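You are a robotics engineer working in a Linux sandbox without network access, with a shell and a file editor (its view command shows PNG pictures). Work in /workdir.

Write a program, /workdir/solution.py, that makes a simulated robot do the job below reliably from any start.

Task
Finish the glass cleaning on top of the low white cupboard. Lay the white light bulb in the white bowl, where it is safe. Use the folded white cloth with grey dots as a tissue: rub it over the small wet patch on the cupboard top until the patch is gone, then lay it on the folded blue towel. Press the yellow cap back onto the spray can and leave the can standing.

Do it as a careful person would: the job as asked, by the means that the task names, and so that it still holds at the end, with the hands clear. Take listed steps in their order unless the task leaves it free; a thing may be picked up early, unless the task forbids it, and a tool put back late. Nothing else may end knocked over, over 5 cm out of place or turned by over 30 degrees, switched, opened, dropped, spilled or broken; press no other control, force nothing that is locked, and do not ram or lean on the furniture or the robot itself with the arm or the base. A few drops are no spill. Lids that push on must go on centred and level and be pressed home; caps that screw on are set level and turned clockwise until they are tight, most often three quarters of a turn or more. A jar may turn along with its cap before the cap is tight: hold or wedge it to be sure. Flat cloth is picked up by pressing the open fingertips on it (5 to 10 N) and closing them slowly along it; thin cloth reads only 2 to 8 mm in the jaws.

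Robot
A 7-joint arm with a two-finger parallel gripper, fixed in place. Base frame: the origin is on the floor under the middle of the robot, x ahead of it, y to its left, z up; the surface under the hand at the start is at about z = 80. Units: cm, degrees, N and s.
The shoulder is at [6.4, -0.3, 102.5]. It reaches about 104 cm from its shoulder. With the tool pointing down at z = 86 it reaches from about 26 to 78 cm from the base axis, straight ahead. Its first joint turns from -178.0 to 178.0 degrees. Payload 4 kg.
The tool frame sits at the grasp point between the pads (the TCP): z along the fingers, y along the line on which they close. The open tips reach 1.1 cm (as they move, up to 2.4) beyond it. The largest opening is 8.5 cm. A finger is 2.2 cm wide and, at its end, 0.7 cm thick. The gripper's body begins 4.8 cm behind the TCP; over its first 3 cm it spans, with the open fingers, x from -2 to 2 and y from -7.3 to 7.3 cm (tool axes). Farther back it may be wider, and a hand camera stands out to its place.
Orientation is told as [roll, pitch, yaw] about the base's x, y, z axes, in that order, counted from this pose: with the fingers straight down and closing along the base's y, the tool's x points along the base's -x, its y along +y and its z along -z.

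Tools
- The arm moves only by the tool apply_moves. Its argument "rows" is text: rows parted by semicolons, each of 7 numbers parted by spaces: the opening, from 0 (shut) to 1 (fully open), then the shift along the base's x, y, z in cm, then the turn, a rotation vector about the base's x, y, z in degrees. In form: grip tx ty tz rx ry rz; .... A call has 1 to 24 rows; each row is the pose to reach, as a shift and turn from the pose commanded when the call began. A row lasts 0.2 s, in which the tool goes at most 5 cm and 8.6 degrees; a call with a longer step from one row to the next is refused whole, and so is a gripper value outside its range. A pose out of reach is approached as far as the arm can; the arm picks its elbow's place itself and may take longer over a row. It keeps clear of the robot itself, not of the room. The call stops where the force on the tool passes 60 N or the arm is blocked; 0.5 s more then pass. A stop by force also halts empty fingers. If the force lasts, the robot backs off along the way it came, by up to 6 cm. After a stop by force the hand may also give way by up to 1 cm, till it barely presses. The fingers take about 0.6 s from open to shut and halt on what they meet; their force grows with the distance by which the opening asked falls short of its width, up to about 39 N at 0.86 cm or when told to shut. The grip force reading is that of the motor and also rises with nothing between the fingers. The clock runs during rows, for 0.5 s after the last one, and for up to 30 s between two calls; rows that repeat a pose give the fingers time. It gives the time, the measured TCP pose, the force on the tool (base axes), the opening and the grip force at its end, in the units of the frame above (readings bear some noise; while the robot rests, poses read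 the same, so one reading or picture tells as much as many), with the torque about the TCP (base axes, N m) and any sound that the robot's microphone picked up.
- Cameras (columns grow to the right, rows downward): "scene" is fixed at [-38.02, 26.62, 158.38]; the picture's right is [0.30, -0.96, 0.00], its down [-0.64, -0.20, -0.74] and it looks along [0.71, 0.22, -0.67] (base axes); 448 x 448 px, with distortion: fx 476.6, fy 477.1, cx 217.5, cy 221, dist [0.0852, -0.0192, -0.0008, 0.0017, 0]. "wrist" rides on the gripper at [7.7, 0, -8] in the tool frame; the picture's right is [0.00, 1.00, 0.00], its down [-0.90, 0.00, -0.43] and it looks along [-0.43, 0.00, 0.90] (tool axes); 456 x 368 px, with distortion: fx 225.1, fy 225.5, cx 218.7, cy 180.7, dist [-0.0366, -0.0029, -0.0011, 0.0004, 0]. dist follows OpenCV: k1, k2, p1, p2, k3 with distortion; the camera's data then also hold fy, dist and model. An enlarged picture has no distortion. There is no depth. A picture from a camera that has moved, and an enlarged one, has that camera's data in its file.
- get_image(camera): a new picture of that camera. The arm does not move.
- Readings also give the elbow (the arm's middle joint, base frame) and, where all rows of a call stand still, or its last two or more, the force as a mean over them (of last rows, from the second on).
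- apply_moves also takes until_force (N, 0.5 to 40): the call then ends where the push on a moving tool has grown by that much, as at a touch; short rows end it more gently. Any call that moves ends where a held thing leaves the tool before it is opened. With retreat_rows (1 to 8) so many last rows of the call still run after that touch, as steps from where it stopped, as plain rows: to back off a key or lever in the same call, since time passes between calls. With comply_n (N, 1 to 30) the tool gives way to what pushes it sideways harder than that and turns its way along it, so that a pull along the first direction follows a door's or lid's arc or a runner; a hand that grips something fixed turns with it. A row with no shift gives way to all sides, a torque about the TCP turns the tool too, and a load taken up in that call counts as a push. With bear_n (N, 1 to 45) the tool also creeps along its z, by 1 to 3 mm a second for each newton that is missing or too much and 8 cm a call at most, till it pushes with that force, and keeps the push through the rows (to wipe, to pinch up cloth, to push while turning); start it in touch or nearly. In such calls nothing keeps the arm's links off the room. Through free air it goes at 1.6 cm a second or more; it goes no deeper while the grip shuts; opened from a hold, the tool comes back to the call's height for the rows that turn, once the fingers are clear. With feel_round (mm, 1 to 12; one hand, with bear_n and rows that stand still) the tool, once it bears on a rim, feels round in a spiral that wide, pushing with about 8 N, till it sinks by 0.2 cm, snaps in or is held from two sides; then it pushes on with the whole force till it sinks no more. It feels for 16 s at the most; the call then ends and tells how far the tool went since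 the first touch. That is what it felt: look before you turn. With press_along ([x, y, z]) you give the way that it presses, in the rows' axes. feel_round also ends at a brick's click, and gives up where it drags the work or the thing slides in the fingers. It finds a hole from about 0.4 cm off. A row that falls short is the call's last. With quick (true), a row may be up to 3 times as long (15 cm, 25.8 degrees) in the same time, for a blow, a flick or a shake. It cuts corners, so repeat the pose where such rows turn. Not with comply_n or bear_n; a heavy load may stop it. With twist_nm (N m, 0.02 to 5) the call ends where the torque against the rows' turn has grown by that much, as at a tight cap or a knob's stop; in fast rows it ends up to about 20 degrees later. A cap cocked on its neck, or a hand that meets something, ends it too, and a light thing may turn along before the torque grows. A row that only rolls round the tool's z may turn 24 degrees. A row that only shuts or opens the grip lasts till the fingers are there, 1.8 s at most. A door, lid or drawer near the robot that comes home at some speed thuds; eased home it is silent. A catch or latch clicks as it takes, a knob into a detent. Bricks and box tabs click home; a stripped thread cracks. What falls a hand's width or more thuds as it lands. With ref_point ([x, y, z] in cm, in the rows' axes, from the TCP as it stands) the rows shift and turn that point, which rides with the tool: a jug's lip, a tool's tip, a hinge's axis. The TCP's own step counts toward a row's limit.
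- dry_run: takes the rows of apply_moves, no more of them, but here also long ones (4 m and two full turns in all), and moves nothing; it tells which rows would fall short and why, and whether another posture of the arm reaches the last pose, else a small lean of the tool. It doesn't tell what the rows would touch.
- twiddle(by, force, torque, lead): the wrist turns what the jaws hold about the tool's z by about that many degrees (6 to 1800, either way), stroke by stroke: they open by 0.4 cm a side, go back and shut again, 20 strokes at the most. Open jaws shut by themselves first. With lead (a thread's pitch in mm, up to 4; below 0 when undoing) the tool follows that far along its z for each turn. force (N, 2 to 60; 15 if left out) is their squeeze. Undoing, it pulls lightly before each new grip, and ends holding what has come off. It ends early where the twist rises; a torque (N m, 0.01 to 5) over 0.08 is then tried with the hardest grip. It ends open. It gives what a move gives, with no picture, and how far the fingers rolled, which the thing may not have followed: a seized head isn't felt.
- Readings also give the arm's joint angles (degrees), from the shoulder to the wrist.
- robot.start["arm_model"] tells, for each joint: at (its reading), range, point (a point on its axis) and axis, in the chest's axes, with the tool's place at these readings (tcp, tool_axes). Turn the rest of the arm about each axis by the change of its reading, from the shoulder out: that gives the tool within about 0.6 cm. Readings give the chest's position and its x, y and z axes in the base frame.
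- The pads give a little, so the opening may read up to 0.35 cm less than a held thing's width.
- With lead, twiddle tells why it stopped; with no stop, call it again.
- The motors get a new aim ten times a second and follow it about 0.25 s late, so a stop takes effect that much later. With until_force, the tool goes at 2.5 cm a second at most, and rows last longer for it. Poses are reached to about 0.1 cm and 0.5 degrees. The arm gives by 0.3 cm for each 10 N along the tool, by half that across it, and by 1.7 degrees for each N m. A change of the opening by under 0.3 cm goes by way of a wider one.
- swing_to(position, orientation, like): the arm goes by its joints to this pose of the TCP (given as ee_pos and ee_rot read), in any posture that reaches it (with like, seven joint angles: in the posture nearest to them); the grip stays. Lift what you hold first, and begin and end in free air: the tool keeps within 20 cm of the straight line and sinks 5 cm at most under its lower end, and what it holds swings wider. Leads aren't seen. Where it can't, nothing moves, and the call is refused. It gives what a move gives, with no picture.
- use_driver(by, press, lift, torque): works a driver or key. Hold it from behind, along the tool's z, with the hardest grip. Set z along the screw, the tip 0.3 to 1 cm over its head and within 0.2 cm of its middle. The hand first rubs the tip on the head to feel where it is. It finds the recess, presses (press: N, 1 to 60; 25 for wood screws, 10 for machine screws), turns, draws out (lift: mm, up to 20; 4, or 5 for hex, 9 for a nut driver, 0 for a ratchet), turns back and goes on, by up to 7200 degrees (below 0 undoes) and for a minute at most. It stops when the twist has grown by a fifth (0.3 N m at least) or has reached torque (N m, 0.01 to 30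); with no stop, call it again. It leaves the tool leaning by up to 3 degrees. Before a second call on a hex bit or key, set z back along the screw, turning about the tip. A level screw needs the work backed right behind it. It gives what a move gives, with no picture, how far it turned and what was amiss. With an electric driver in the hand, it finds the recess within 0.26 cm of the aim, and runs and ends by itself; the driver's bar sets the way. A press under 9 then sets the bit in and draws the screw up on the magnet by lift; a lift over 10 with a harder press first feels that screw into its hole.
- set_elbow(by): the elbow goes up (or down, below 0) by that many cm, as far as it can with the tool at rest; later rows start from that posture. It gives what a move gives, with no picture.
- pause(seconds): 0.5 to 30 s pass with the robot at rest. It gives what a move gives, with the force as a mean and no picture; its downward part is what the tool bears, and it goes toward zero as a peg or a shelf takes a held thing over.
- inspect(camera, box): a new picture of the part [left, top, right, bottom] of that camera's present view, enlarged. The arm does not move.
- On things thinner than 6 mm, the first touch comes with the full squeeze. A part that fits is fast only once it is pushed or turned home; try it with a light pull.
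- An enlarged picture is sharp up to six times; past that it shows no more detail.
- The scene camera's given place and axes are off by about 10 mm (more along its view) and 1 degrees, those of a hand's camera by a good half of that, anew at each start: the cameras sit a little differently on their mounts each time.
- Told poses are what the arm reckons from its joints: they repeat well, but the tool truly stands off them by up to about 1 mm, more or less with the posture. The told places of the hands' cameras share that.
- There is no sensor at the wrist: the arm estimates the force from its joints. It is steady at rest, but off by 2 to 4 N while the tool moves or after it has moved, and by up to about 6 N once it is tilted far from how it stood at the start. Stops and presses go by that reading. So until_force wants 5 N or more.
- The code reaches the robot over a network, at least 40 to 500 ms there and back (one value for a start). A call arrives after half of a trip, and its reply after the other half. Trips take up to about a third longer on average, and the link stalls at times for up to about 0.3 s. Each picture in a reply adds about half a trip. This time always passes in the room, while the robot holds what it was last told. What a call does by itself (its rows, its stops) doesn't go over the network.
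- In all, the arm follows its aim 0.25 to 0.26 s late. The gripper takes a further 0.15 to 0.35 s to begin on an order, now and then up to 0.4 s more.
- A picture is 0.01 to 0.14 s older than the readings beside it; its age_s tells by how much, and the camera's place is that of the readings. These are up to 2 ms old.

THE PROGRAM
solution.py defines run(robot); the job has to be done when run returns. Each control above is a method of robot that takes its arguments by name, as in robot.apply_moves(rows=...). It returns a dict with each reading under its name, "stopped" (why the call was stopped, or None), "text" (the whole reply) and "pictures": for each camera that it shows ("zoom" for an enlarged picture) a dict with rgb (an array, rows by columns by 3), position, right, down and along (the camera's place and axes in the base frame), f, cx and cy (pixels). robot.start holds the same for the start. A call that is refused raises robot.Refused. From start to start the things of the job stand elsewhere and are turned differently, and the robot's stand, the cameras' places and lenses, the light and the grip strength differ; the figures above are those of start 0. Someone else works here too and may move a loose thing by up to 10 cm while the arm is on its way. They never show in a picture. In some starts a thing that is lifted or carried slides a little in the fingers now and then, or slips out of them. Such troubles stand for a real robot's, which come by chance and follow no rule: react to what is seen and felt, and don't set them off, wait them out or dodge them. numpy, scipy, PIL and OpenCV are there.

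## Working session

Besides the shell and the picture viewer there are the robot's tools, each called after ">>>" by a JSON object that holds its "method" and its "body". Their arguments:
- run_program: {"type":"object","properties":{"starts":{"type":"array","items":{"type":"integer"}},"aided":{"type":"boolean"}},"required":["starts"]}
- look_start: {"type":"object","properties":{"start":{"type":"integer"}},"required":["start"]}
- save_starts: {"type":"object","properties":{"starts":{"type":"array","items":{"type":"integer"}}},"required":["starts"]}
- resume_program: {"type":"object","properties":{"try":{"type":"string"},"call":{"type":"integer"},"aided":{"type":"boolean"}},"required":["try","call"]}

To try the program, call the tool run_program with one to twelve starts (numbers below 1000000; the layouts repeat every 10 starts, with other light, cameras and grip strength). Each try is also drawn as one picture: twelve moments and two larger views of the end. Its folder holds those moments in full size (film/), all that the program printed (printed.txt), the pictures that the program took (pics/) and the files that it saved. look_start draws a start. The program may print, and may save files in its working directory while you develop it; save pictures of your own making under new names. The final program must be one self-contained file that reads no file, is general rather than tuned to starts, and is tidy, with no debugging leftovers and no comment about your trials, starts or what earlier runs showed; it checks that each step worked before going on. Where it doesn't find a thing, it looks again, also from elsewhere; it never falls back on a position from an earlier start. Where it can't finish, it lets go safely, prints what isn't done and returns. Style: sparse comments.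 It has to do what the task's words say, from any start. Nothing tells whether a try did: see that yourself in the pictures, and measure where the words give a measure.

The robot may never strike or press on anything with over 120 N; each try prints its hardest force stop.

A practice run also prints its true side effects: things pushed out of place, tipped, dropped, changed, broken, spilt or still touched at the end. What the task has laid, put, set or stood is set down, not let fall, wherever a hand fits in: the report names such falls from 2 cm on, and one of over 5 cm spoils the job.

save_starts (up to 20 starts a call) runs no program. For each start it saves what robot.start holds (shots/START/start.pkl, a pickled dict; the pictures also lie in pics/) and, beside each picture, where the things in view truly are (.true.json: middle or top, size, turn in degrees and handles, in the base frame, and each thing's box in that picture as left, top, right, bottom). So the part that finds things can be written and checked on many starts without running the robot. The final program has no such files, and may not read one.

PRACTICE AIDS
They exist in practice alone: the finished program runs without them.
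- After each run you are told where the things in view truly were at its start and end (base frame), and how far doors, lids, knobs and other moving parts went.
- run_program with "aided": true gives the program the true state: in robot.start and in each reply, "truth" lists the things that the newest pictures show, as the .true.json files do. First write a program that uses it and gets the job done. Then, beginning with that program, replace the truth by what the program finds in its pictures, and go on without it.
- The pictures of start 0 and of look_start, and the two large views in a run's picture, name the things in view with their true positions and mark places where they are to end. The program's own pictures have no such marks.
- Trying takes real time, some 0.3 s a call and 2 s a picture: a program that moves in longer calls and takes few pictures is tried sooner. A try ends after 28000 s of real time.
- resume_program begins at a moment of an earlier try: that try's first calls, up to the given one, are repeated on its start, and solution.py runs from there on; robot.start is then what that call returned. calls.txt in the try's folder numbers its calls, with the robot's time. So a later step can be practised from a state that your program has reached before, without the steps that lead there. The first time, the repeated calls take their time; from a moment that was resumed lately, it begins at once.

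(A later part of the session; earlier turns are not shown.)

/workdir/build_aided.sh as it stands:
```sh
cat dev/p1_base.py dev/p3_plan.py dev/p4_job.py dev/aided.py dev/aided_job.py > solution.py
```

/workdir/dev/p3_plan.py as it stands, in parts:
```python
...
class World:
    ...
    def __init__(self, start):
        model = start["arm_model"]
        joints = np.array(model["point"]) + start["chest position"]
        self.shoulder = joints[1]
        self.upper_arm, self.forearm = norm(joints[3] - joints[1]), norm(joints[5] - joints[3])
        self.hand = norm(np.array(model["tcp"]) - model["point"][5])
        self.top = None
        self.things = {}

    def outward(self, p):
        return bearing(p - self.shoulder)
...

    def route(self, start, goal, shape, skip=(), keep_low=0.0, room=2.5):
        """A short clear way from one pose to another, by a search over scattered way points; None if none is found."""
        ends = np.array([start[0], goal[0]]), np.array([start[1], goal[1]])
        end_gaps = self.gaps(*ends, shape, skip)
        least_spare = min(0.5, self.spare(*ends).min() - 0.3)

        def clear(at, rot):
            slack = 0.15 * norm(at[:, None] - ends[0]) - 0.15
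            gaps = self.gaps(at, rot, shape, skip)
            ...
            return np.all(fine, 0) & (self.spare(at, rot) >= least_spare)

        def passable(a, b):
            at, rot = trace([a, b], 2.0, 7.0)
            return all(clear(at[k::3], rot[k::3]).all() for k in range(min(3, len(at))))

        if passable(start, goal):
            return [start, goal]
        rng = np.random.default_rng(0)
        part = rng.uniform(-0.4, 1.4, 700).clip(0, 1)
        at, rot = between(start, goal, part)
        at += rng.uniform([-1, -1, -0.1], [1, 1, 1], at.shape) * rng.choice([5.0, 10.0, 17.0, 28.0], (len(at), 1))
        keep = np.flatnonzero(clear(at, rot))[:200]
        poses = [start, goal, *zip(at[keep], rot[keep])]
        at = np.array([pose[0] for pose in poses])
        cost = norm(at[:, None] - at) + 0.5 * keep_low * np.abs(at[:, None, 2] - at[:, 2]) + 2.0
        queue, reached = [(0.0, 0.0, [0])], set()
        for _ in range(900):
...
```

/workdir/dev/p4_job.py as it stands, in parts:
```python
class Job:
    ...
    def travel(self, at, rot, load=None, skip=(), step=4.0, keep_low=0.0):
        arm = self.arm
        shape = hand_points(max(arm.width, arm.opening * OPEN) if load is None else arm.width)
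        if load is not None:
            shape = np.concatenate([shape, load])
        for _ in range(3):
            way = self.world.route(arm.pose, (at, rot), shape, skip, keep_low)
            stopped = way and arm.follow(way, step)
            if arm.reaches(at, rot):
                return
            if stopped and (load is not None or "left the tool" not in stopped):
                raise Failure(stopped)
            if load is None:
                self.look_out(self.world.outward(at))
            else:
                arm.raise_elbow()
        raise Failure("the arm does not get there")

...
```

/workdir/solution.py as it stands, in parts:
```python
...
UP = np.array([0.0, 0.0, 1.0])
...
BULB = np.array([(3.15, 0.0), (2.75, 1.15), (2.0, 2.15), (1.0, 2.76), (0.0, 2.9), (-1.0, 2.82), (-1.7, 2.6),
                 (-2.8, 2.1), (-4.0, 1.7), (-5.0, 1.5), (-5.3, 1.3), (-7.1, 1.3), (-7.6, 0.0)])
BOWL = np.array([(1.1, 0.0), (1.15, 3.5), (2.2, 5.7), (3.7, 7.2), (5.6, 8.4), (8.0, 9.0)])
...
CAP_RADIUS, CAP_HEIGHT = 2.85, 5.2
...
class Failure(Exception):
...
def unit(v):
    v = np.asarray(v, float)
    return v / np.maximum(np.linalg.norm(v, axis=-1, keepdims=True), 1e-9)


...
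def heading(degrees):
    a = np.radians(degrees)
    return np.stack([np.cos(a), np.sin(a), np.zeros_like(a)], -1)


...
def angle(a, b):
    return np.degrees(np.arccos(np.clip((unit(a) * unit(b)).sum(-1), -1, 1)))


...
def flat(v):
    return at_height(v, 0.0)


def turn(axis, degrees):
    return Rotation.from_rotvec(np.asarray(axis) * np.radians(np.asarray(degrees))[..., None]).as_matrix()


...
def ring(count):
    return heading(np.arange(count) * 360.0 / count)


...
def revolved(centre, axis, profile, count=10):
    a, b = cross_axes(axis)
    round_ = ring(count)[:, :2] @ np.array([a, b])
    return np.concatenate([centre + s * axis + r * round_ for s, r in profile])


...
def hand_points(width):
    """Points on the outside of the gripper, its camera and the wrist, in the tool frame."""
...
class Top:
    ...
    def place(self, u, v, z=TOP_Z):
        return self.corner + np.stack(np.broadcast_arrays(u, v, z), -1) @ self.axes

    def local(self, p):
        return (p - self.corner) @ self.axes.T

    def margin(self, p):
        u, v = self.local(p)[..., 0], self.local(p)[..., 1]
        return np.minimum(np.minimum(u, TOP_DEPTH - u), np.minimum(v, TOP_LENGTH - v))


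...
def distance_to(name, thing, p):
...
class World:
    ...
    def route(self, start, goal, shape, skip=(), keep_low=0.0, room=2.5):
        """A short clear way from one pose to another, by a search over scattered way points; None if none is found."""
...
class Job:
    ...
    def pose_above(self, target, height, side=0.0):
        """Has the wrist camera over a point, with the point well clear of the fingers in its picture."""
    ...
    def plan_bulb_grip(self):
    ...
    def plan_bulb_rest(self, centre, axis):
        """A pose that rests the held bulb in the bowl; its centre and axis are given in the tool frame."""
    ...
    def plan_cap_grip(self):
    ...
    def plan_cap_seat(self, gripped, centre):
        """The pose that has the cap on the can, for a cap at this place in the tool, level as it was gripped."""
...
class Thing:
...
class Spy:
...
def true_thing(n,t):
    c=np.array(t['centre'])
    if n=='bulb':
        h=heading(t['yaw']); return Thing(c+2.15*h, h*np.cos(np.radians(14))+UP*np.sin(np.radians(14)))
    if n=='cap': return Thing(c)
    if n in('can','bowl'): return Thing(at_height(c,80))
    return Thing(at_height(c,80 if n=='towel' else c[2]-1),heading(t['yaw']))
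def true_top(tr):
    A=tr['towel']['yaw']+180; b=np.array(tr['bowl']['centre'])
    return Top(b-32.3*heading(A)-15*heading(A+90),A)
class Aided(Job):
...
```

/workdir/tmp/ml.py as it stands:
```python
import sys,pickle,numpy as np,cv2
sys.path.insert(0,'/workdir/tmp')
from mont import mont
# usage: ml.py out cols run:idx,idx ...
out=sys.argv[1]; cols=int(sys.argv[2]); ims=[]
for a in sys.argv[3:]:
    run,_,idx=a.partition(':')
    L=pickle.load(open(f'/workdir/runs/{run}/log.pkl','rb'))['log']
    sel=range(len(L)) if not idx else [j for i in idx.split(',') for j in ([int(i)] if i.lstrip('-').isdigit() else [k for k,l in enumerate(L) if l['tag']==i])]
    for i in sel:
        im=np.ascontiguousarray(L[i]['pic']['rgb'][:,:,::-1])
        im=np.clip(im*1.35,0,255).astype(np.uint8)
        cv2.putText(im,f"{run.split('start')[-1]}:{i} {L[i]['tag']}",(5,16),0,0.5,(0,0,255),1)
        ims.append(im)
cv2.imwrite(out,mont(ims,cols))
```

```bash
cd /workdir && cat > tmp/t5.py <<'E'
import pickle,json,time,sys,collections
exec(open('solution.py').read())
from types import SimpleNamespace as NS
rng=np.random.default_rng(int(sys.argv[2]) if len(sys.argv)>2 else 0)
def setup(s,move):
    st=pickle.load(open(f'shots/{s}/start.pkl','rb')); st['truth']=json.load(open(f'shots/{s}/pics/000_scene.true.json'))['things']
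    r=Spy(NS(start=st,Refused=Exception)); job=Aided(r); job.world.top=top=true_top(r.tr)
    for n,t in r.tr.items(): job.things[n]=true_thing(n,t)
    job.things['cap']=Thing(top.place(32,36,82.6)); note=''
    if move:
        name=rng.choice(['bulb','bulb','can','cap','bowl']); th=job.things[name]
        for _ in range(200):
            at=th.at+rng.uniform(3,10)*heading(rng.uniform(0,360)); axis=turn(UP,rng.uniform(-30,30))@th.axis
            pts={'bulb':lambda:revolved(at,axis,BULB),'can':lambda:at+UP*3+2.8*ring(12),'cap':lambda:at+2.85*ring(12),'bowl':lambda:np.concatenate([at+UP*h+r*ring(24) for h,r in BOWL])}[name]()
            if top.margin(pts).min()>1 and min(distance_to(n,t,pts).min() for n,t in job.things.items() if n!=name)>1.5: break
        job.things[name]=Thing(at,axis); note=f'{name}->{top.local(at).round(1)}'
    return job,note
def rt(job,a,b,shape,skip=(),low=0.):
    t=time.time(); w=job.world.route(a,b,shape,skip,low)
    if w is None: raise Failure('no route')
    return f"{len(w)-2}v z{max(p[2] for p,_ in w):.0f} {time.time()-t:.1f}s"
for k in range(int(sys.argv[1])):
    s=k%10; job,note=setup(s,k>=10); top=job.world.top; out=[]
    try:
        b=job.things['bulb']; look=job.pose_above(b.at,22.)
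        at,rot,back,w=job.plan_bulb_grip(); out.append('tilt %.0f'%angle(rot[:,2],-UP)); out.append(rt(job,look,(at+back,rot),hand_points(w)))
        job.arm.at,job.arm.rot=at,rot; c=(b.at-at)@rot; ax=b.axis@rot
        a2,r2=job.plan_bulb_rest(c,ax)
        out.append(rt(job,(at+1.5*UP+0.1*back,rot),(a2+9*UP,r2),np.concatenate([hand_points(5.8),revolved(c,ax,BULB)]),('bulb',),1.0))
    except Failure as e: out.append('BULB FAIL '+str(e)+str(top.local(b.at).round(1)))
    job.things['bulb']=Thing(job.things['bowl'].at+4*UP,heading(0.))
    try:
        cap=job.things['cap']; look=job.pose_above(cap.at,22.)
        at,rot,back,w=job.plan_cap_grip(); out.append('| cap tilt %.0f'%angle(rot[:,2],-UP)); out.append(rt(job,look,(at+back,rot),hand_points(w)))
        c=(cap.at-at)@rot; load=revolved(c,rot[2],[(-2.6,CAP_RADIUS),(2.6,CAP_RADIUS)]); a2,r2=job.plan_cap_seat(rot,c)
        out.append(rt(job,(at+2*UP,rot),(a2+5*UP-7*unit(flat(r2[:,0])),r2),np.concatenate([hand_points(5.6),load]),('cap',)))
    except Failure as e: out.append('CAP FAIL '+str(e))
    print(s,note,'  '.join(out),flush=True)
E
timeout 550 python3 tmp/t5.py 70
```

```text
0  tilt 20  0v z95 0.0s  4v z94 1.3s  | cap tilt 30  0v z94 0.0s  3v z104 0.3s
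1  tilt 15  0v z94 0.0s  5v z94 1.5s  | cap tilt 30  0v z94 0.0s  3v z105 0.3s
2  tilt 35  0v z94 0.0s  4v z94 0.6s  | cap tilt 30  0v z94 0.0s  3v z104 0.2s
3  tilt 20  1v z94 0.3s  3v z94 0.8s  | cap tilt 30  0v z94 0.0s  3v z104 0.3s
4  tilt 15  0v z94 0.0s  6v z95 0.3s  | cap tilt 30  0v z94 0.0s  3v z104 0.3s
5  tilt 25  1v z94 0.3s  6v z95 0.9s  | cap tilt 30  0v z94 0.0s  2v z104 0.3s
6  tilt 20  0v z94 0.0s  5v z94 0.5s  | cap tilt 30  0v z94 0.0s  3v z104 0.3s
7  tilt 25  0v z94 0.0s  4v z95 0.7s  | cap tilt 30  0v z94 0.0s  3v z104 0.2s
8  tilt 35  2v z104 0.3s  4v z94 1.7s  | cap tilt 30  0v z94 0.0s  2v z105 0.3s
9  tilt 35  0v z94 0.0s  4v z95 2.1s  | cap tilt 30  0v z94 0.0s  3v z104 0.3s
0 bowl->[38.2 22.1 80. ] tilt 20  0v z95 0.0s  5v z94 1.8s  | cap tilt 30  0v z94 0.0s  3v z104 0.3s
1 cap->[24.4 37.9 82.6] tilt 15  0v z94 0.0s  5v z94 1.0s  | cap tilt 30  0v z94 0.0s  2v z104 0.2s
2 bowl->[28.3  8.6 80. ] tilt 35  0v z94 0.0s  6v z94 0.4s  | cap tilt 30  0v z94 0.0s  3v z104 0.2s
3 cap->[34.6 38.2 82.6] tilt 20  1v z94 0.2s  3v z94 0.6s  | cap tilt 30  0v z94 0.0s  4v z105 0.3s
4 can->[29.5 50.1 80. ] tilt 15  0v z94 0.0s  6v z95 0.5s  | cap tilt 30  0v z94 0.0s  3v z104 0.2s
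5 bowl->[32.2 18.1 80. ] tilt 25  1v z94 0.3s  4v z95 0.8s  | cap tilt 30  0v z94 0.0s  3v z104 0.2s
6 can->[26.4 56.5 80. ] tilt 35  0v z95 0.0s  4v z94 0.8s  | cap tilt 30  0v z94 0.0s  3v z104 0.2s
7 bulb->[36.6 61.9 82.9] tilt 30  0v z94 0.0s  6v z95 0.7s  | cap tilt 30  0v z94 0.0s  3v z104 0.3s
8 bowl->[25.  15.8 80. ] tilt 35  2v z104 0.3s  5v z94 0.9s  | cap tilt 30  0v z94 0.0s  2v z105 0.3s
9 bowl->[32.3 19.4 80. ] tilt 35  0v z94 0.0s  4v z95 1.6s  | cap tilt 30  0v z94 0.0s  3v z104 0.3s
0 bulb->[24.1 70.  82.9] tilt 15  0v z94 0.0s  6v z95 1.2s  | cap tilt 30  0v z94 0.0s  3v z104 0.3s
1 bowl->[30.7 19.5 80. ] tilt 15  0v z94 0.0s  4v z94 0.8s  | cap tilt 30  0v z94 0.0s  CAP FAIL no route
2 bulb->[33.4 68.2 82.9] tilt 25  0v z94 0.0s  5v z95 0.5s  | cap tilt 30  0v z94 0.0s  3v z104 0.2s
3 bulb->[20.  66.5 82.9] tilt 10  0v z94 0.0s  6v z94 0.5s  | cap tilt 30  0v z94 0.0s  3v z104 0.3s
4 cap->[29.  37.4 82.6] tilt 15  0v z94 0.0s  6v z95 0.3s  | cap tilt 30  0v z94 0.0s  2v z104 0.3s
5 bowl->[34.9 12.9 80. ] tilt 25  1v z94 0.3s  7v z95 0.7s  | cap tilt 30  0v z94 0.0s  2v z104 0.2s
6 bulb->[28.2 58.7 82.9] tilt 20  0v z94 0.0s  5v z94 0.5s  | cap tilt 30  0v z94 0.0s  3v z104 0.3s
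7 can->[33.2 43.3 80. ] tilt 25  0v z94 0.0s  5v z95 0.6s  | cap tilt 36  0v z94 0.0s  2v z104 0.3s
8 can->[24.8 35.2 80. ] tilt 35  0v z94 0.0s  BULB FAIL no route[37.6 53.5 82.9]  CAP FAIL found no way to grip the cap
9 cap->[30.1 39.1 82.6] tilt 35  0v z94 0.0s  4v z95 1.4s  | cap tilt 30  0v z94 0.0s  3v z104 0.2s
0 bulb->[23.5 65.7 82.9] tilt 5  0v z94 0.0s  5v z94 0.9s  | cap tilt 30  0v z94 0.0s  3v z104 0.2s
1 bulb->[29.8 70.9 82.9] tilt 25  0v z94 0.0s  5v z95 1.0s  | cap tilt 30  0v z94 0.0s  3v z105 0.3s
2 can->[35.1 56.2 80. ] tilt 35  0v z94 0.0s  6v z94 0.7s  | cap tilt 30  0v z94 0.0s  3v z104 0.3s
3 bulb->[27.8 57.3 82.9] tilt 10  1v z94 0.3s  3v z94 0.9s  | cap tilt 30  0v z94 0.0s  3v z104 0.3s
4 cap->[28.  34.7 82.6] tilt 15  0v z94 0.0s  6v z95 0.3s  | cap tilt 30  0v z94 0.0s  2v z104 0.2s
5 bulb->[33.1 66.2 82.9] tilt 25  0v z94 0.0s  6v z95 0.4s  | cap tilt 30  0v z94 0.0s  2v z104 0.2s
6 bowl->[33.7 18.8 80. ] tilt 20  0v z94 0.0s  3v z95 0.4s  | cap tilt 30  0v z94 0.0s  3v z104 0.2s
7 bulb->[29.  63.2 82.9] tilt 15  0v z94 0.0s  4v z95 0.4s  | cap tilt 30  0v z94 0.0s  3v z104 0.2s
8 bulb->[37.4 56.7 82.9] tilt 30  1v z94 0.2s  3v z95 1.7s  | cap tilt 30  0v z94 0.0s  2v z105 0.3s
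9 bulb->[35.2 74.4 82.9] tilt 25  0v z94 0.0s  3v z95 1.6s  | cap tilt 30  0v z94 0.0s  3v z104 0.3s
0 bulb->[24.2 70.  82.9] tilt 15  0v z94 0.0s  4v z95 0.6s  | cap tilt 30  0v z94 0.0s  3v z104 0.2s
1 bowl->[22.9 11.6 80. ] tilt 15  0v z94 0.0s  3v z94 0.4s  | cap tilt 30  0v z94 0.0s  3v z105 0.3s
2 cap->[34.7 39.9 82.6] tilt 35  0v z94 0.0s  4v z94 0.5s  | cap tilt 30  0v z94 0.0s  3v z104 0.2s
3 can->[27.6 53.1 80. ] tilt 15  2v z94 0.2s  3v z95 0.4s  | cap tilt 30  0v z94 0.0s  3v z104 0.2s
4 cap->[33.3 29.5 82.6] tilt 15  0v z94 0.0s  6v z95 0.3s  | cap tilt 30  1v z94 0.3s  3v z104 0.3s
5 cap->[33.2 39.8 82.6] tilt 25  1v z94 0.2s  6v z95 0.7s  | cap tilt 30  0v z94 0.0s  2v z104 0.2s
6 bulb->[33.7 74.6 82.9] tilt 35  0v z94 0.0s  5v z94 0.5s  | cap tilt 30  0v z94 0.0s  3v z104 0.3s
7 bulb->[37.3 55.2 82.9] tilt 25  1v z94 0.3s  5v z95 0.8s  | cap tilt 30  0v z94 0.0s  3v z104 0.3s
8 cap->[34.2 30.9 82.6] tilt 35  2v z104 0.3s  4v z94 1.4s  | cap tilt 30  1v z94 0.4s  4v z105 0.3s
9 bulb->[35.8 71.4 82.9] tilt 25  0v z94 0.0s  BULB FAIL no route[35.8 71.4 82.9]  | cap tilt 30  0v z94 0.0s  3v z104 0.3s
0 can->[28.2 48.  80. ] tilt 20  0v z94 0.0s  5v z95 2.3s  | cap tilt 30  0v z94 0.0s  3v z105 0.3s
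1 bowl->[25.4  9.  80. ] tilt 15  0v z94 0.0s  3v z94 0.8s  | cap tilt 30  0v z94 0.0s  3v z105 0.3s
2 bowl->[27.7  7.7 80. ] tilt 35  0v z94 0.0s  6v z94 0.4s  | cap tilt 30  0v z94 0.0s  3v z104 0.2s
3 bowl->[36.6 20.1 80. ] tilt 20  1v z94 0.3s  4v z94 1.5s  CAP FAIL found no way to grip the cap
4 bowl->[22.4 16.  80. ] tilt 15  0v z94 0.0s  BULB FAIL found no pose that is clear and within reach[19.1 75.9 82.9]  | cap tilt 30  0v z94 0.0s  3v z104 0.3s
5 cap->[36.2 40.4 82.6] tilt 25  1v z94 0.3s  6v z95 1.0s  | cap tilt 30  0v z94 0.0s  3v z104 0.3s
6 can->[29.  56.2 80. ] tilt 25  0v z94 0.0s  5v z95 0.8s  | cap tilt 30  0v z94 0.0s  3v z104 0.3s
7 bowl->[28.7  8.2 80. ] tilt 25  0v z94 0.0s  6v z95 0.5s  | cap tilt 30  0v z94 0.0s  3v z104 0.3s
8 bulb->[32.5 54.4 82.9] tilt 10  1v z95 0.3s  6v z95 1.0s  | cap tilt 30  0v z94 0.0s  2v z105 0.3s
9 bowl->[36.9 15.1 80. ] tilt 35  0v z94 0.0s  5v z103 2.9s  | cap tilt 30  0v z94 0.0s  3v z104 0.3s
0 cap->[27.1 34.1 82.6] tilt 20  0v z95 0.0s  4v z94 1.0s  | cap tilt 30  0v z94 0.0s  3v z104 0.2s
1 bulb->[28.7 60.4 82.9] tilt 10  1v z94 0.2s  4v z95 0.5s  | cap tilt 30  0v z94 0.0s  3v z105 0.2s
2 bulb->[35.5 71.9 82.9] tilt 30  0v z94 0.0s  5v z95 0.4s  | cap tilt 30  0v z94 0.0s  3v z104 0.2s
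3 cap->[36.5 35.3 82.6] tilt 20  1v z94 0.2s  3v z94 0.6s  | cap tilt 30  0v z94 0.0s  3v z104 0.2s
4 cap->[33.1 33.1 82.6] tilt 15  0v z94 0.0s  6v z95 0.3s  | cap tilt 30  0v z94 0.0s  3v z104 0.2s
5 bulb->[33.  68.1 82.9] tilt 25  1v z95 0.2s  5v z95 0.4s  | cap tilt 30  0v z94 0.0s  2v z104 0.2s
6 bulb->[25.9 69.5 82.9] tilt 15  0v z94 0.0s  3v z94 0.3s  | cap tilt 30  0v z94 0.0s  3v z104 0.2s
7 bowl->[24.7 12.4 80. ] tilt 25  0v z94 0.0s  5v z95 0.4s  | cap tilt 30  0v z94 0.0s  3v z104 0.2s
8 bulb->[37.4 62.  82.9] tilt 35  0v z94 0.0s  4v z96 1.7s  | cap tilt 30  0v z94 0.0s  2v z105 0.3s
9 bulb->[34.5 75.7 82.9] tilt 30  0v z94 0.0s  3v z95 0.9s  | cap tilt 30  0v z94 0.0s  3v z104 0.2s
```

```bash
cd /workdir && python3 - <<'E'
p=open('dev/p4_job.py').read()
p=p.replace("""            way = self.world.route(arm.pose, (at, rot), shape, skip, keep_low)
            stopped""","""            ways = (self.world.route(arm.pose, (at, rot), shape, skip, keep_low, room) for room in (2.5, 1.8, 1.0))
            way = next(filter(None, ways), None)
            stopped""")
open('dev/p4_job.py','w').write(p)
p=open('dev/p3_plan.py').read()
p=p.replace("keep_low=0.0, room=2.5):","keep_low, room):").replace("shape, skip=(), keep_low, room","shape, skip, keep_low, room").replace("rng = np.random.default_rng(0)\n        part","rng = self.rng\n        part").replace("        self.things = {}\n","        self.things = {}\n        self.rng = np.random.default_rng(0)\n")
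open('dev/p3_plan.py','w').write(p)
t=open('tmp/t5.py').read()
t=t.replace("w=job.world.route(a,b,shape,skip,low)","w=next(filter(None,(job.world.route(a,b,shape,skip,low,room) for room in (2.5,1.8,1.0))),None)")
open('tmp/t5.py','w').write(t)
E
sh build_aided.sh; python3 -c "import solution"; python3 tmp/ml.py tmp/a.png 4 016_start30:cap,cap_zoom,can,can_zoom 016_start34:can,can_zoom; python3 -c "
import pickle
L=pickle.load(open('runs/016_start30/log.pkl','rb'))['log']; print([(i,l['tag'],l['pic']['rgb'].shape[:2]) for i,l in enumerate(L)])"
```

```text
[(0, 'first', (368, 456)), (1, 'survey', (368, 456)), (2, 'survey', (368, 456)), (3, 'bulb', (368, 456)), (4, 'bulb_zoom', (373, 456)), (5, 'bulb', (368, 456)), (6, 'bulb_zoom', (373, 456)), (7, 'patch', (368, 456)), (8, 'cloth', (368, 456)), (9, 'cloth', (368, 456)), (10, 'cloth', (368, 456)), (11, 'cloth', (368, 456)), (12, 'cloth', (368, 456)), (13, 'cloth', (368, 456)), (14, 'patch', (368, 456)), (15, 'towel', (368, 456)), (16, 'cloth', (368, 456)), (17, 'cloth', (368, 456)), (18, 'towel', (368, 456)), (19, 'drape', (448, 448)), (20, 'drape', (448, 448)), (21, 'cloth', (368, 456)), (22, 'cap', (368, 456)), (23, 'cap_zoom', (373, 456)), (24, 'cap', (368, 456)), (25, 'cap_zoom', (373, 456)), (26, 'cap', (368, 456)), (27, 'cap_zoom', (373, 456)), (28, 'can', (368, 456)), (29, 'can_zoom', (373, 456)), (30, 'cap', (368, 456)), (31, 'cap_zoom', (373, 456))]
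```

View /workdir/tmp/a.png

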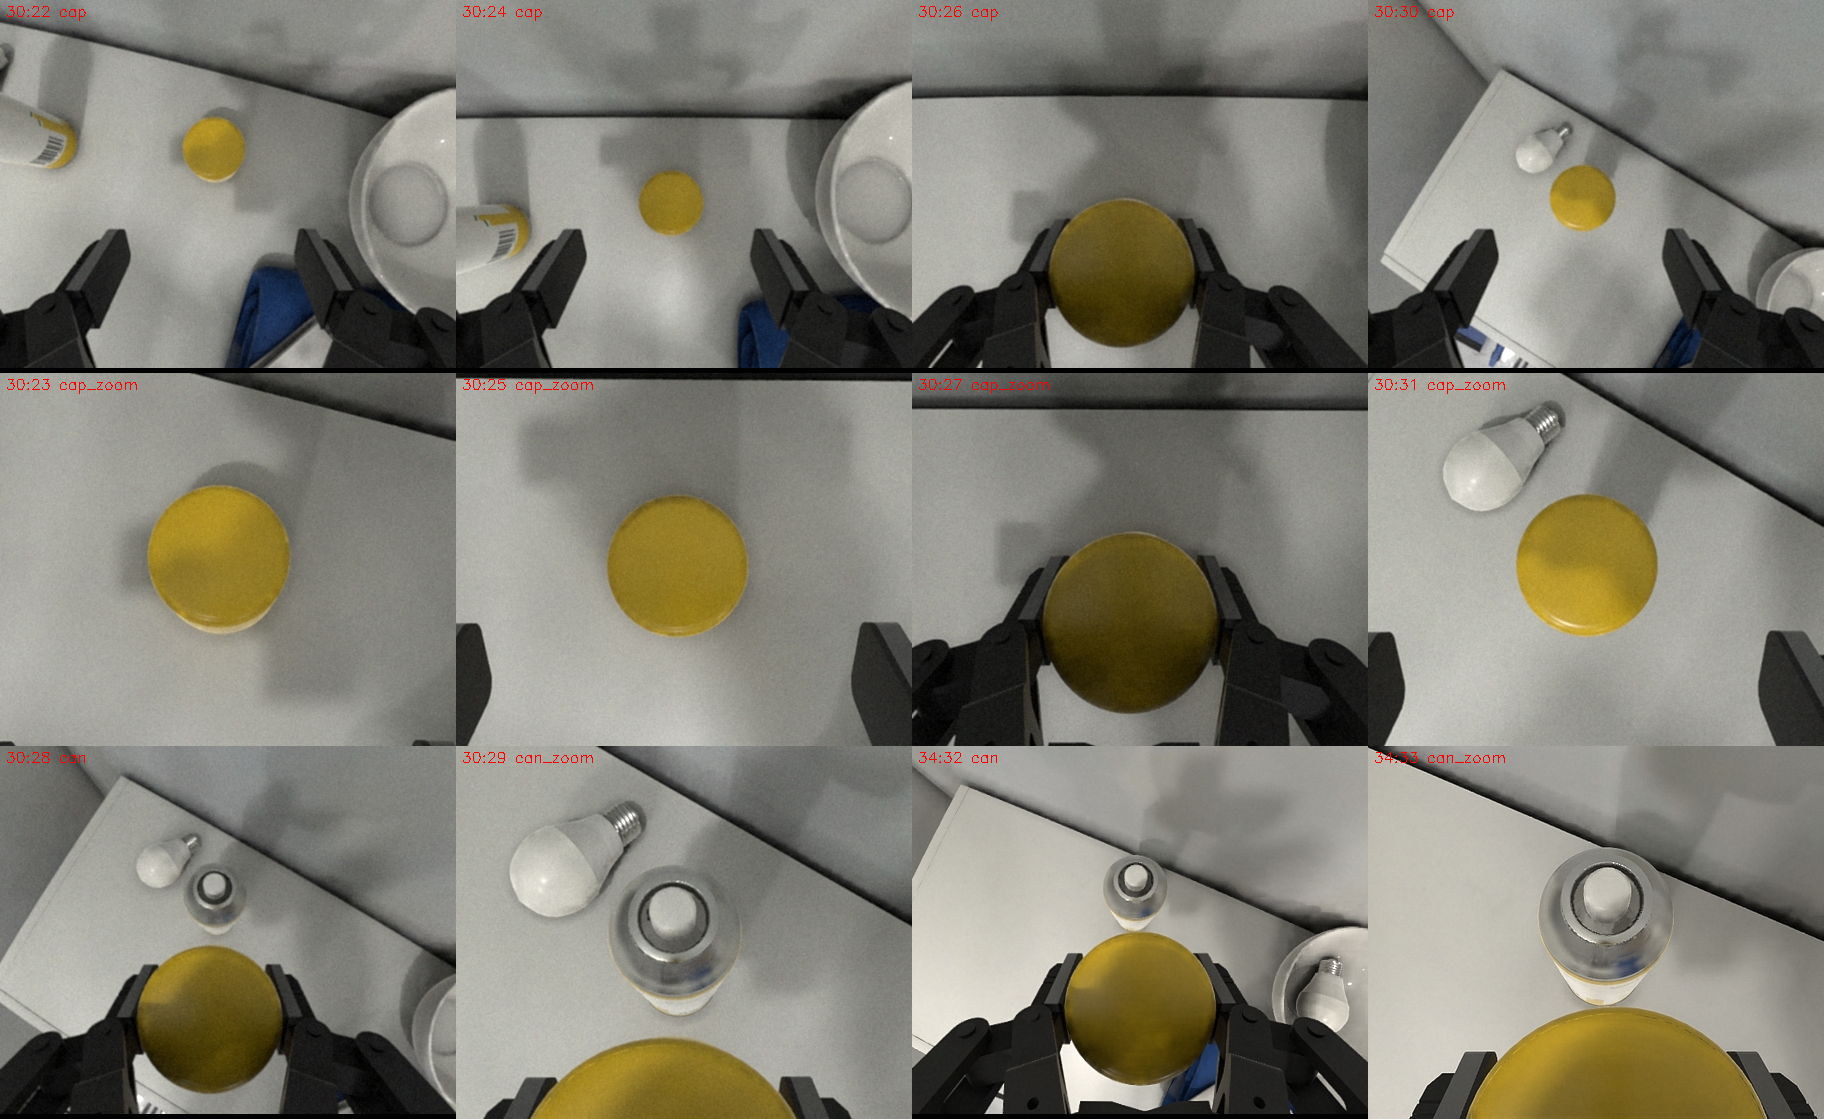

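>>> {"method": "run_program", "body": {"starts": [40,41,42,43,44,45,46,47,48,49], "aided": true}}

```text
start 40: the program ran to its end; ended at 263 s after 131 calls; force stops 0; side effects: none; picture: runs/017_start40/film.png
truly, at the start (base frame, cm): light bulb middle [19.3, 75.5, 82.9], turned -150.0 degrees; serving bowl middle [52.5, 39.8, 84.0], turned -135.0 degrees; folded cleaning cloth middle [14.8, 46.1, 81.0], turned 112.0 degrees; folded hand towel middle [33.2, 29.0, 82.7], turned -135.0 degrees; furniture polish can middle [22.7, 64.7, 89.7], turned -100.0 degrees
truly, at the end (base frame, cm): light bulb middle [52.4, 39.8, 83.7], turned -157.0 degrees; serving bowl middle [52.5, 39.8, 84.0], turned -135.0 degrees; folded cleaning cloth middle [32.1, 29.5, 86.5], turned 100.0 degrees; folded hand towel middle [32.7, 29.1, 82.7], turned -137.0 degrees; furniture polish can middle [22.8, 64.6, 89.7], turned -100.0 degrees; lid middle [22.8, 64.6, 99.0], turned -105.0 degrees
truly, parts that move: left low cupboard door turns from 0 (shut) to 108 (open) degrees: 0 at the start, 0 to 0 on the way, 0 at the end; right low cupboard door turns from 0 (shut) to 108 (open) degrees: 0 at the start, 0 to 0 on the way, 0 at the end
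stow_bulb ok; call 29 t 48.3
wipe ok; call 75 t 151.8
  MOVED cloth [32.3, 30.1, 89.0] 98.0 -> [32.1, 29.5, 86.5] 100.0 0 call 102 hand [25.99, 16.41, 91.69]
lay_cloth ok; call 107 t 231.5
  call 126 snap stopped in row 13: the force on the tool changed by as much  [22.71, 64.9, 99.25] 
fit_cap ok; call 131 t 262.1
{'bulb': ([32.2, 15.1, 83.7], 0), 'bowl': ([32.3, 15.0, 84.0], 0), 'cloth': ([10.6, 22.1, 86.5], 0), 'towel': ([10.7, 21.4, 82.7], 0), 'can': ([28.8, 53.5, 89.7], 0), 'cap': ([28.8, 53.5, 99.0], 0)}

start 41: the program ran to its end; ended at 283 s after 140 calls; force stops 0; side effects: none; picture: runs/017_start41/film.png
truly, at the start (base frame, cm): light bulb middle [17.7, 74.2, 82.9], turned 103.0 degrees; serving bowl middle [56.1, 43.4, 84.0], turned -135.0 degrees; folded cleaning cloth middle [22.0, 48.3, 81.0], turned 43.0 degrees; folded hand towel middle [36.8, 32.5, 82.7], turned -135.0 degrees; furniture polish can middle [30.3, 65.2, 89.7], turned 79.0 degrees
truly, at the end (base frame, cm): light bulb middle [56.2, 43.2, 83.8], turned 102.0 degrees; serving bowl middle [56.1, 43.4, 84.0], turned -135.0 degrees; folded cleaning cloth middle [36.7, 31.9, 86.5], turned 4.0 degrees; folded hand towel middle [36.8, 32.5, 82.7], turned -135.0 degrees; furniture polish can middle [30.4, 65.0, 89.7], turned 80.0 degrees; lid middle [30.4, 65.0, 99.0], turned -123.0 degrees
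truly, parts that move: left low cupboard door turns from 0 (shut) to 108 (open) degrees: 0 at the start, 0 to 0 on the way, -0 at the end; right low cupboard door turns from 0 (shut) to 108 (open) degrees: 0 at the start, 0 to 0 on the way, 0 at the end
stow_bulb ok; call 28 t 50.4
  call 46 None stopped in row 3: the held thing left the tool; the commande [6.55, 67.76, 85.72] 
wipe ok; call 84 t 175.8
  call 101 None stopped in row 2: the held thing left the tool; the commande [0.88, 49.54, 81.52] 
  MOVED cloth [36.8, 32.1, 88.2] 1.0 -> [36.7, 31.9, 86.5] 4.0 0 call 111 hand [30.9, 19.37, 91.63]
lay_cloth ok; call 116 t 253.7
  call 135 snap stopped in row 13: the force on the tool changed by as much  [30.35, 65.39, 99.19] 
fit_cap ok; call 140 t 282.7
{'bulb': ([32.2, 14.8, 83.8], 4), 'bowl': ([32.3, 15.0, 84.0], 0), 'cloth': ([10.5, 20.6, 86.5], 0), 'towel': ([10.9, 20.9, 82.7], 0), 'can': ([29.4, 48.4, 89.7], 0), 'cap': ([29.4, 48.4, 99.0], 0)}

start 42: the program ran to its end; ended at 306 s after 132 calls; force stops 0; side effects: none; picture: runs/017_start42/film.png
truly, at the start (base frame, cm): light bulb middle [10.8, 84.4, 82.9], turned 39.0 degrees; serving bowl middle [52.5, 39.8, 84.0], turned -135.0 degrees; folded cleaning cloth middle [14.7, 48.2, 81.0], turned 69.0 degrees; folded hand towel middle [33.2, 29.0, 82.7], turned -135.0 degrees; furniture polish can middle [27.7, 66.5, 89.7], turned -104.0 degrees
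truly, at the end (base frame, cm): light bulb middle [52.6, 39.5, 83.8], turned 53.0 degrees; serving bowl middle [52.5, 39.8, 84.0], turned -135.0 degrees; folded cleaning cloth middle [32.9, 28.2, 86.5], turned 4.0 degrees; folded hand towel middle [33.2, 29.0, 82.7], turned -135.0 degrees; furniture polish can middle [27.7, 66.3, 89.7], turned -105.0 degrees; lid middle [27.7, 66.3, 99.0], turned -108.0 degrees
truly, parts that move: left low cupboard door turns from 0 (shut) to 108 (open) degrees: 0 at the start, 0 to 0 on the way, -0 at the end; right low cupboard door turns from 0 (shut) to 108 (open) degrees: 0 at the start, 0 to 0 on the way, 0 at the end
stow_bulb ok; call 28 t 56.3
wipe ok; call 76 t 175.3
  MOVED cloth [33.1, 29.0, 88.2] 1.0 -> [32.9, 28.2, 86.5] 4.0 0 call 103 hand [27.18, 16.73, 91.75]
lay_cloth ok; call 108 t 267.0
  call 127 snap stopped in row 13: the force on the tool changed by as much  [27.74, 66.53, 99.26] 
fit_cap ok; call 132 t 304.7
{'bulb': ([32.2, 14.7, 83.8], 6), 'bowl': ([32.3, 15.0, 84.0], 0), 'cloth': ([10.2, 20.7, 86.5], 0), 'towel': ([11.0, 21.0, 82.7], 0), 'can': ([33.5, 51.3, 89.7], 0), 'cap': ([33.5, 51.3, 99.0], 0)}

start 43: the program ran to its end; ended at 280 s after 140 calls; force stops 0; side effects: none; picture: runs/017_start43/film.png
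truly, at the start (base frame, cm): light bulb middle [12.2, 77.4, 82.9], turned -47.0 degrees; serving bowl middle [52.5, 46.9, 84.0], turned -135.0 degrees; folded cleaning cloth middle [16.3, 54.4, 81.0], turned -135.0 degrees; folded hand towel middle [33.2, 36.1, 82.7], turned -135.0 degrees; furniture polish can middle [26.4, 64.5, 89.7], turned 141.0 degrees
truly, at the end (base frame, cm): light bulb middle [52.6, 46.8, 83.7], turned -48.0 degrees; serving bowl middle [52.5, 46.9, 84.0], turned -135.0 degrees; folded cleaning cloth middle [32.5, 35.4, 86.5], turned -180.0 degrees; folded hand towel middle [33.2, 36.1, 82.7], turned -135.0 degrees; furniture polish can middle [26.5, 64.4, 89.7], turned 140.0 degrees; lid middle [26.5, 64.4, 99.0], turned -157.0 degrees
truly, parts that move: left low cupboard door turns from 0 (shut) to 108 (open) degrees: 0 at the start, 0 to 0 on the way, 0 at the end; right low cupboard door turns from 0 (shut) to 108 (open) degrees: 0 at the start, 0 to 0 on the way, 0 at the end
stow_bulb ok; call 28 t 47.2
wipe ok; call 83 t 168.6
  MOVED cloth [33.1, 35.7, 88.0] 175.0 -> [32.5, 35.4, 86.5] -180.0 0 call 111 hand [27.1, 23.85, 91.77]
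lay_cloth ok; call 116 t 249.2
  call 135 snap stopped in row 12: the force on the tool changed by as much  [26.43, 64.64, 99.26] 
fit_cap ok; call 140 t 279.3
{'bulb': ([32.3, 14.9, 83.7], 1), 'bowl': ([32.3, 15.0, 84.0], 0), 'cloth': ([10.0, 21.0, 86.5], 0), 'towel': ([11.0, 21.0, 82.7], 0), 'can': ([26.3, 45.8, 89.7], 0), 'cap': ([26.3, 45.8, 99.0], 0)}

start 44: the program ran to its end; ended at 293 s after 148 calls; force stops 0; side effects: none; picture: runs/017_start44/film.png
truly, at the start (base frame, cm): light bulb middle [54.3, 56.9, 82.9], turned -180.0 degrees; serving bowl middle [65.3, -4.0, 84.0], turned 180.0 degrees; folded cleaning cloth middle [46.4, 24.9, 81.0], turned 11.0 degrees; folded hand towel middle [44.0, 2.0, 82.7], turned 180.0 degrees; furniture polish can middle [65.7, 25.4, 89.7], turned 102.0 degrees
truly, at the end (base frame, cm): light bulb middle [65.2, -3.8, 83.7], turned 176.0 degrees; serving bowl middle [65.3, -4.0, 84.0], turned 180.0 degrees; folded cleaning cloth middle [43.6, 1.3, 86.5], turned 58.0 degrees; folded hand towel middle [43.4, 2.7, 82.7], turned 178.0 degrees; furniture polish can middle [65.4, 25.4, 89.7], turned 102.0 degrees; lid middle [65.4, 25.4, 99.0], turned 157.0 degrees
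truly, parts that move: left low cupboard door turns from 0 (shut) to 108 (open) degrees: 0 at the start, 0 to 0 on the way, 0 at the end; right low cupboard door turns from 0 (shut) to 108 (open) degrees: 0 at the start, 0 to 0 on the way, 0 at the end
stow_bulb ok; call 28 t 48.5
wipe ok; call 84 t 168.9
  MOVED cloth [44.6, 1.6, 89.1] 56.0 -> [43.6, 1.3, 86.5] 58.0 0 call 119 hand [30.56, -4.17, 91.27]
lay_cloth ok; call 124 t 262.5
  call 143 snap stopped in row 12: the force on the tool changed by as much  [65.64, 25.33, 99.27] 
fit_cap ok; call 148 t 293.0
{'bulb': ([32.2, 15.2, 83.7], 0), 'bowl': ([32.3, 15.0, 84.0], 0), 'cloth': ([10.6, 20.3, 86.5], 0), 'towel': ([10.4, 21.7, 82.7], 0), 'can': ([32.4, 44.4, 89.7], 0), 'cap': ([32.4, 44.4, 99.0], 0)}

start 45: the program ran to its end; ended at 266 s after 144 calls; force stops 0; side effects: none; picture: runs/017_start45/film.png
truly, at the start (base frame, cm): light bulb middle [16.0, 78.3, 82.9], turned 115.0 degrees; serving bowl middle [56.1, 43.4, 84.0], turned -135.0 degrees; folded cleaning cloth middle [21.1, 52.8, 81.0], turned -26.0 degrees; folded hand towel middle [36.8, 32.5, 82.7], turned -135.0 degrees; furniture polish can middle [27.6, 70.2, 89.7], turned -60.0 degrees; lid middle [41.0, 58.0, 82.6], turned -135.0 degrees
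truly, at the end (base frame, cm): light bulb middle [56.1, 43.5, 83.7], turned 118.0 degrees; serving bowl middle [56.1, 43.4, 84.0], turned -135.0 degrees; folded cleaning cloth middle [37.7, 31.9, 86.5], turned -6.0 degrees; folded hand towel middle [36.8, 32.5, 82.7], turned -135.0 degrees; furniture polish can middle [27.4, 70.1, 89.7], turned -58.0 degrees; lid middle [27.4, 70.1, 99.0], turned -119.0 degrees
truly, parts that move: left low cupboard door turns from 0 (shut) to 108 (open) degrees: 0 at the start, 0 to 0 on the way, -0 at the end; right low cupboard door turns from 0 (shut) to 108 (open) degrees: 0 at the start, 0 to 0 on the way, 0 at the end
stow_bulb ok; call 28 t 45.8
wipe ok; call 80 t 148.3
  MOVED cloth [38.1, 32.3, 89.2] -6.0 -> [37.7, 31.9, 86.5] -6.0 0 call 115 hand [29.02, 19.97, 91.46]
lay_cloth ok; call 120 t 237.9
  call 139 snap stopped in row 13: the force on the tool changed by as much  [27.67, 70.33, 99.32] 
fit_cap ok; call 144 t 265.5
{'bulb': ([32.4, 15.1, 83.7], 1), 'bowl': ([32.3, 15.0, 84.0], 0), 'cloth': ([11.2, 19.9, 86.5], 0), 'towel': ([10.9, 20.9, 82.7], 0), 'can': ([30.9, 54.2, 89.7], 0), 'cap': ([30.9, 54.2, 99.0], 0)}

start 46: the program ran to its end; ended at 250 s after 131 calls; force stops 0; side effects: none; picture: runs/017_start46/film.png
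truly, at the start (base frame, cm): light bulb middle [16.5, 78.2, 82.9], turned 62.0 degrees; serving bowl middle [56.1, 43.4, 84.0], turned -135.0 degrees; folded cleaning cloth middle [22.1, 52.3, 81.0], turned 96.0 degrees; folded hand towel middle [36.8, 32.5, 82.7], turned -135.0 degrees; furniture polish can middle [30.2, 72.3, 89.7], turned 78.0 degrees
truly, at the end (base frame, cm): light bulb middle [56.0, 43.4, 83.7], turned 65.0 degrees; serving bowl middle [56.1, 43.4, 84.0], turned -135.0 degrees; folded cleaning cloth middle [36.8, 32.4, 86.5], turned 97.0 degrees; folded hand towel middle [36.8, 32.5, 82.7], turned -135.0 degrees; furniture polish can middle [30.0, 72.2, 89.7], turned 80.0 degrees; lid middle [30.0, 72.2, 99.0], turned -121.0 degrees
truly, parts that move: left low cupboard door turns from 0 (shut) to 108 (open) degrees: 0 at the start, 0 to 0 on the way, -0 at the end; right low cupboard door turns from 0 (shut) to 108 (open) degrees: 0 at the start, 0 to 0 on the way, 0 at the end
stow_bulb ok; call 28 t 44.9
wipe ok; call 75 t 143.2
  MOVED cloth [37.0, 33.0, 88.8] 95.0 -> [36.8, 32.4, 86.5] 97.0 0 call 102 hand [30.37, 18.49, 91.45]
lay_cloth ok; call 107 t 221.9
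  call 126 snap stopped in row 13: the force on the tool changed by as much  [30.23, 72.34, 99.26] 
fit_cap ok; call 131 t 249.5
{'bulb': ([32.2, 15.1, 83.7], 2), 'bowl': ([32.3, 15.0, 84.0], 0), 'cloth': ([10.9, 20.9, 86.5], 0), 'towel': ([10.9, 20.9, 82.7], 0), 'can': ([34.2, 53.8, 89.7], 0), 'cap': ([34.2, 53.8, 99.0], 0)}

start 47: the program ran to its end; ended at 280 s after 138 calls; force stops 0; side effects: none; picture: runs/017_start47/film.png
truly, at the start (base frame, cm): light bulb middle [27.5, 79.6, 82.9], turned -57.0 degrees; serving bowl middle [56.1, 43.4, 84.0], turned -135.0 degrees; folded cleaning cloth middle [24.1, 51.8, 81.0], turned -63.0 degrees; folded hand towel middle [36.8, 32.5, 82.7], turned -135.0 degrees; furniture polish can middle [35.7, 67.3, 89.7], turned -48.0 degrees
truly, at the end (base frame, cm): light bulb middle [56.4, 43.7, 83.7], turned -63.0 degrees; serving bowl middle [56.1, 43.4, 84.0], turned -135.0 degrees; folded cleaning cloth middle [35.1, 32.9, 86.5], turned -69.0 degrees; folded hand towel middle [36.8, 32.5, 82.7], turned -135.0 degrees; furniture polish can middle [35.6, 67.1, 89.7], turned -47.0 degrees; lid middle [35.6, 67.1, 99.0], turned -126.0 degrees
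truly, parts that move: left low cupboard door turns from 0 (shut) to 108 (open) degrees: 0 at the start, 0 to 0 on the way, -0 at the end; right low cupboard door turns from 0 (shut) to 108 (open) degrees: 0 at the start, 0 to 0 on the way, 0 at the end
  call 1 None  [-4.4, 37.4, 111.24] ["row 1 (row 1: the arm would meet the robot's body; short by 0.8 cm and 0.0 degrees)"]
stow_bulb ok; call 28 t 49.1
wipe ok; call 81 t 168.0
  MOVED cloth [35.1, 33.4, 88.7] -70.0 -> [35.1, 32.9, 86.5] -69.0 0 call 109 hand [30.4, 19.32, 91.69]
lay_cloth ok; call 114 t 248.7
  call 133 snap stopped in row 12: the force on the tool changed by as much  [35.72, 67.27, 99.25] 
fit_cap ok; call 138 t 279.3
{'bulb': ([32.7, 15.0, 83.7], 35), 'bowl': ([32.3, 15.0, 84.0], 0), 'cloth': ([10.0, 22.4, 86.5], 0), 'towel': ([10.9, 20.9, 82.7], 0), 'can': ([34.6, 46.3, 89.7], 0), 'cap': ([34.6, 46.3, 99.0], 0)}

start 48: the program ran to its end; ended at 276 s after 145 calls; force stops 0; side effects: none; picture: runs/017_start48/film.png
truly, at the start (base frame, cm): light bulb middle [27.6, 69.1, 82.9], turned 50.0 degrees; serving bowl middle [52.5, 39.8, 84.0], turned -135.0 degrees; folded cleaning cloth middle [13.7, 49.5, 81.0], turned -35.0 degrees; folded hand towel middle [33.2, 29.0, 82.7], turned -135.0 degrees; furniture polish can middle [28.9, 57.9, 89.7], turned -87.0 degrees; lid middle [37.5, 54.4, 82.6], turned -135.0 degrees
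truly, at the end (base frame, cm): light bulb middle [52.5, 39.7, 83.8], turned 64.0 degrees; serving bowl middle [52.5, 39.8, 84.0], turned -135.0 degrees; folded cleaning cloth middle [34.5, 27.1, 86.5], turned -14.0 degrees; folded hand towel middle [33.2, 29.0, 82.7], turned -135.0 degrees; furniture polish can middle [29.0, 58.0, 89.7], turned -86.0 degrees; lid middle [29.0, 58.0, 99.0], turned -176.0 degrees
truly, parts that move: left low cupboard door turns from 0 (shut) to 108 (open) degrees: 0 at the start, 0 to 0 on the way, 0 at the end; right low cupboard door turns from 0 (shut) to 108 (open) degrees: 0 at the start, 0 to 0 on the way, 0 at the end
stow_bulb ok; call 28 t 47.5
wipe ok; call 79 t 152.3
  MOVED cloth [34.8, 27.8, 89.1] -17.0 -> [34.5, 27.1, 86.5] -14.0 0 call 116 hand [26.57, 16.49, 91.78]
lay_cloth ok; call 121 t 246.8
  call 140 snap stopped in row 12: the force on the tool changed by as much  [28.93, 58.04, 99.3] 
fit_cap ok; call 145 t 276.1
{'bulb': ([32.2, 14.9, 83.8], 18), 'bowl': ([32.3, 15.0, 84.0], 0), 'cloth': ([10.6, 18.7, 86.5], 0), 'towel': ([11.0, 21.0, 82.7], 0), 'can': ([28.6, 44.5, 89.7], 0), 'cap': ([28.6, 44.5, 99.0], 0)}

start 49: the program ran to its end; ended at 352 s after 151 calls; force stops 0; side effects: none; picture: runs/017_start49/film.png
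truly, at the start (base frame, cm): light bulb middle [75.1, 50.2, 82.9], turned 56.0 degrees; serving bowl middle [70.3, -9.0, 84.0], turned 180.0 degrees; folded cleaning cloth middle [50.6, 23.0, 81.0], turned -83.0 degrees; folded hand towel middle [49.0, -3.0, 82.7], turned 180.0 degrees; furniture polish can middle [68.5, 29.4, 89.7], turned 79.0 degrees; lid middle [70.0, 12.0, 82.6], turned 180.0 degrees
truly, at the end (base frame, cm): light bulb middle [70.4, -9.0, 83.7], turned 48.0 degrees; serving bowl middle [70.3, -9.0, 84.0], turned 180.0 degrees; folded cleaning cloth middle [48.5, -3.2, 86.5], turned -56.0 degrees; folded hand towel middle [49.0, -3.0, 82.7], turned 180.0 degrees; furniture polish can middle [68.3, 29.4, 89.7], turned 80.0 degrees; lid middle [68.3, 29.4, 99.0], turned -150.0 degrees
truly, parts that move: left low cupboard door turns from 0 (shut) to 108 (open) degrees: 0 at the start, 0 to 0 on the way, 0 at the end; right low cupboard door turns from 0 (shut) to 108 (open) degrees: 0 at the start, 0 to 0 on the way, 0 at the end
stow_bulb ok; call 28 t 59.2
wipe ok; call 86 t 203.9
  MOVED cloth [49.0, -3.1, 89.2] -58.0 -> [48.5, -3.2, 86.5] -56.0 0 call 122 hand [34.45, -5.43, 91.42]
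lay_cloth ok; call 127 t 312.4
  call 146 snap stopped in row 14: the force on the tool changed by as much  [68.61, 29.47, 99.24] 
fit_cap ok; call 151 t 350.9
{'bulb': ([32.4, 15.0, 83.7], 17), 'bowl': ([32.3, 15.0, 84.0], 0), 'cloth': ([10.5, 20.8, 86.5], 0), 'towel': ([11.0, 21.0, 82.7], 0), 'can': ([30.3, 53.4, 89.7], 0), 'cap': ([30.3, 53.4, 99.0], 0)}
```

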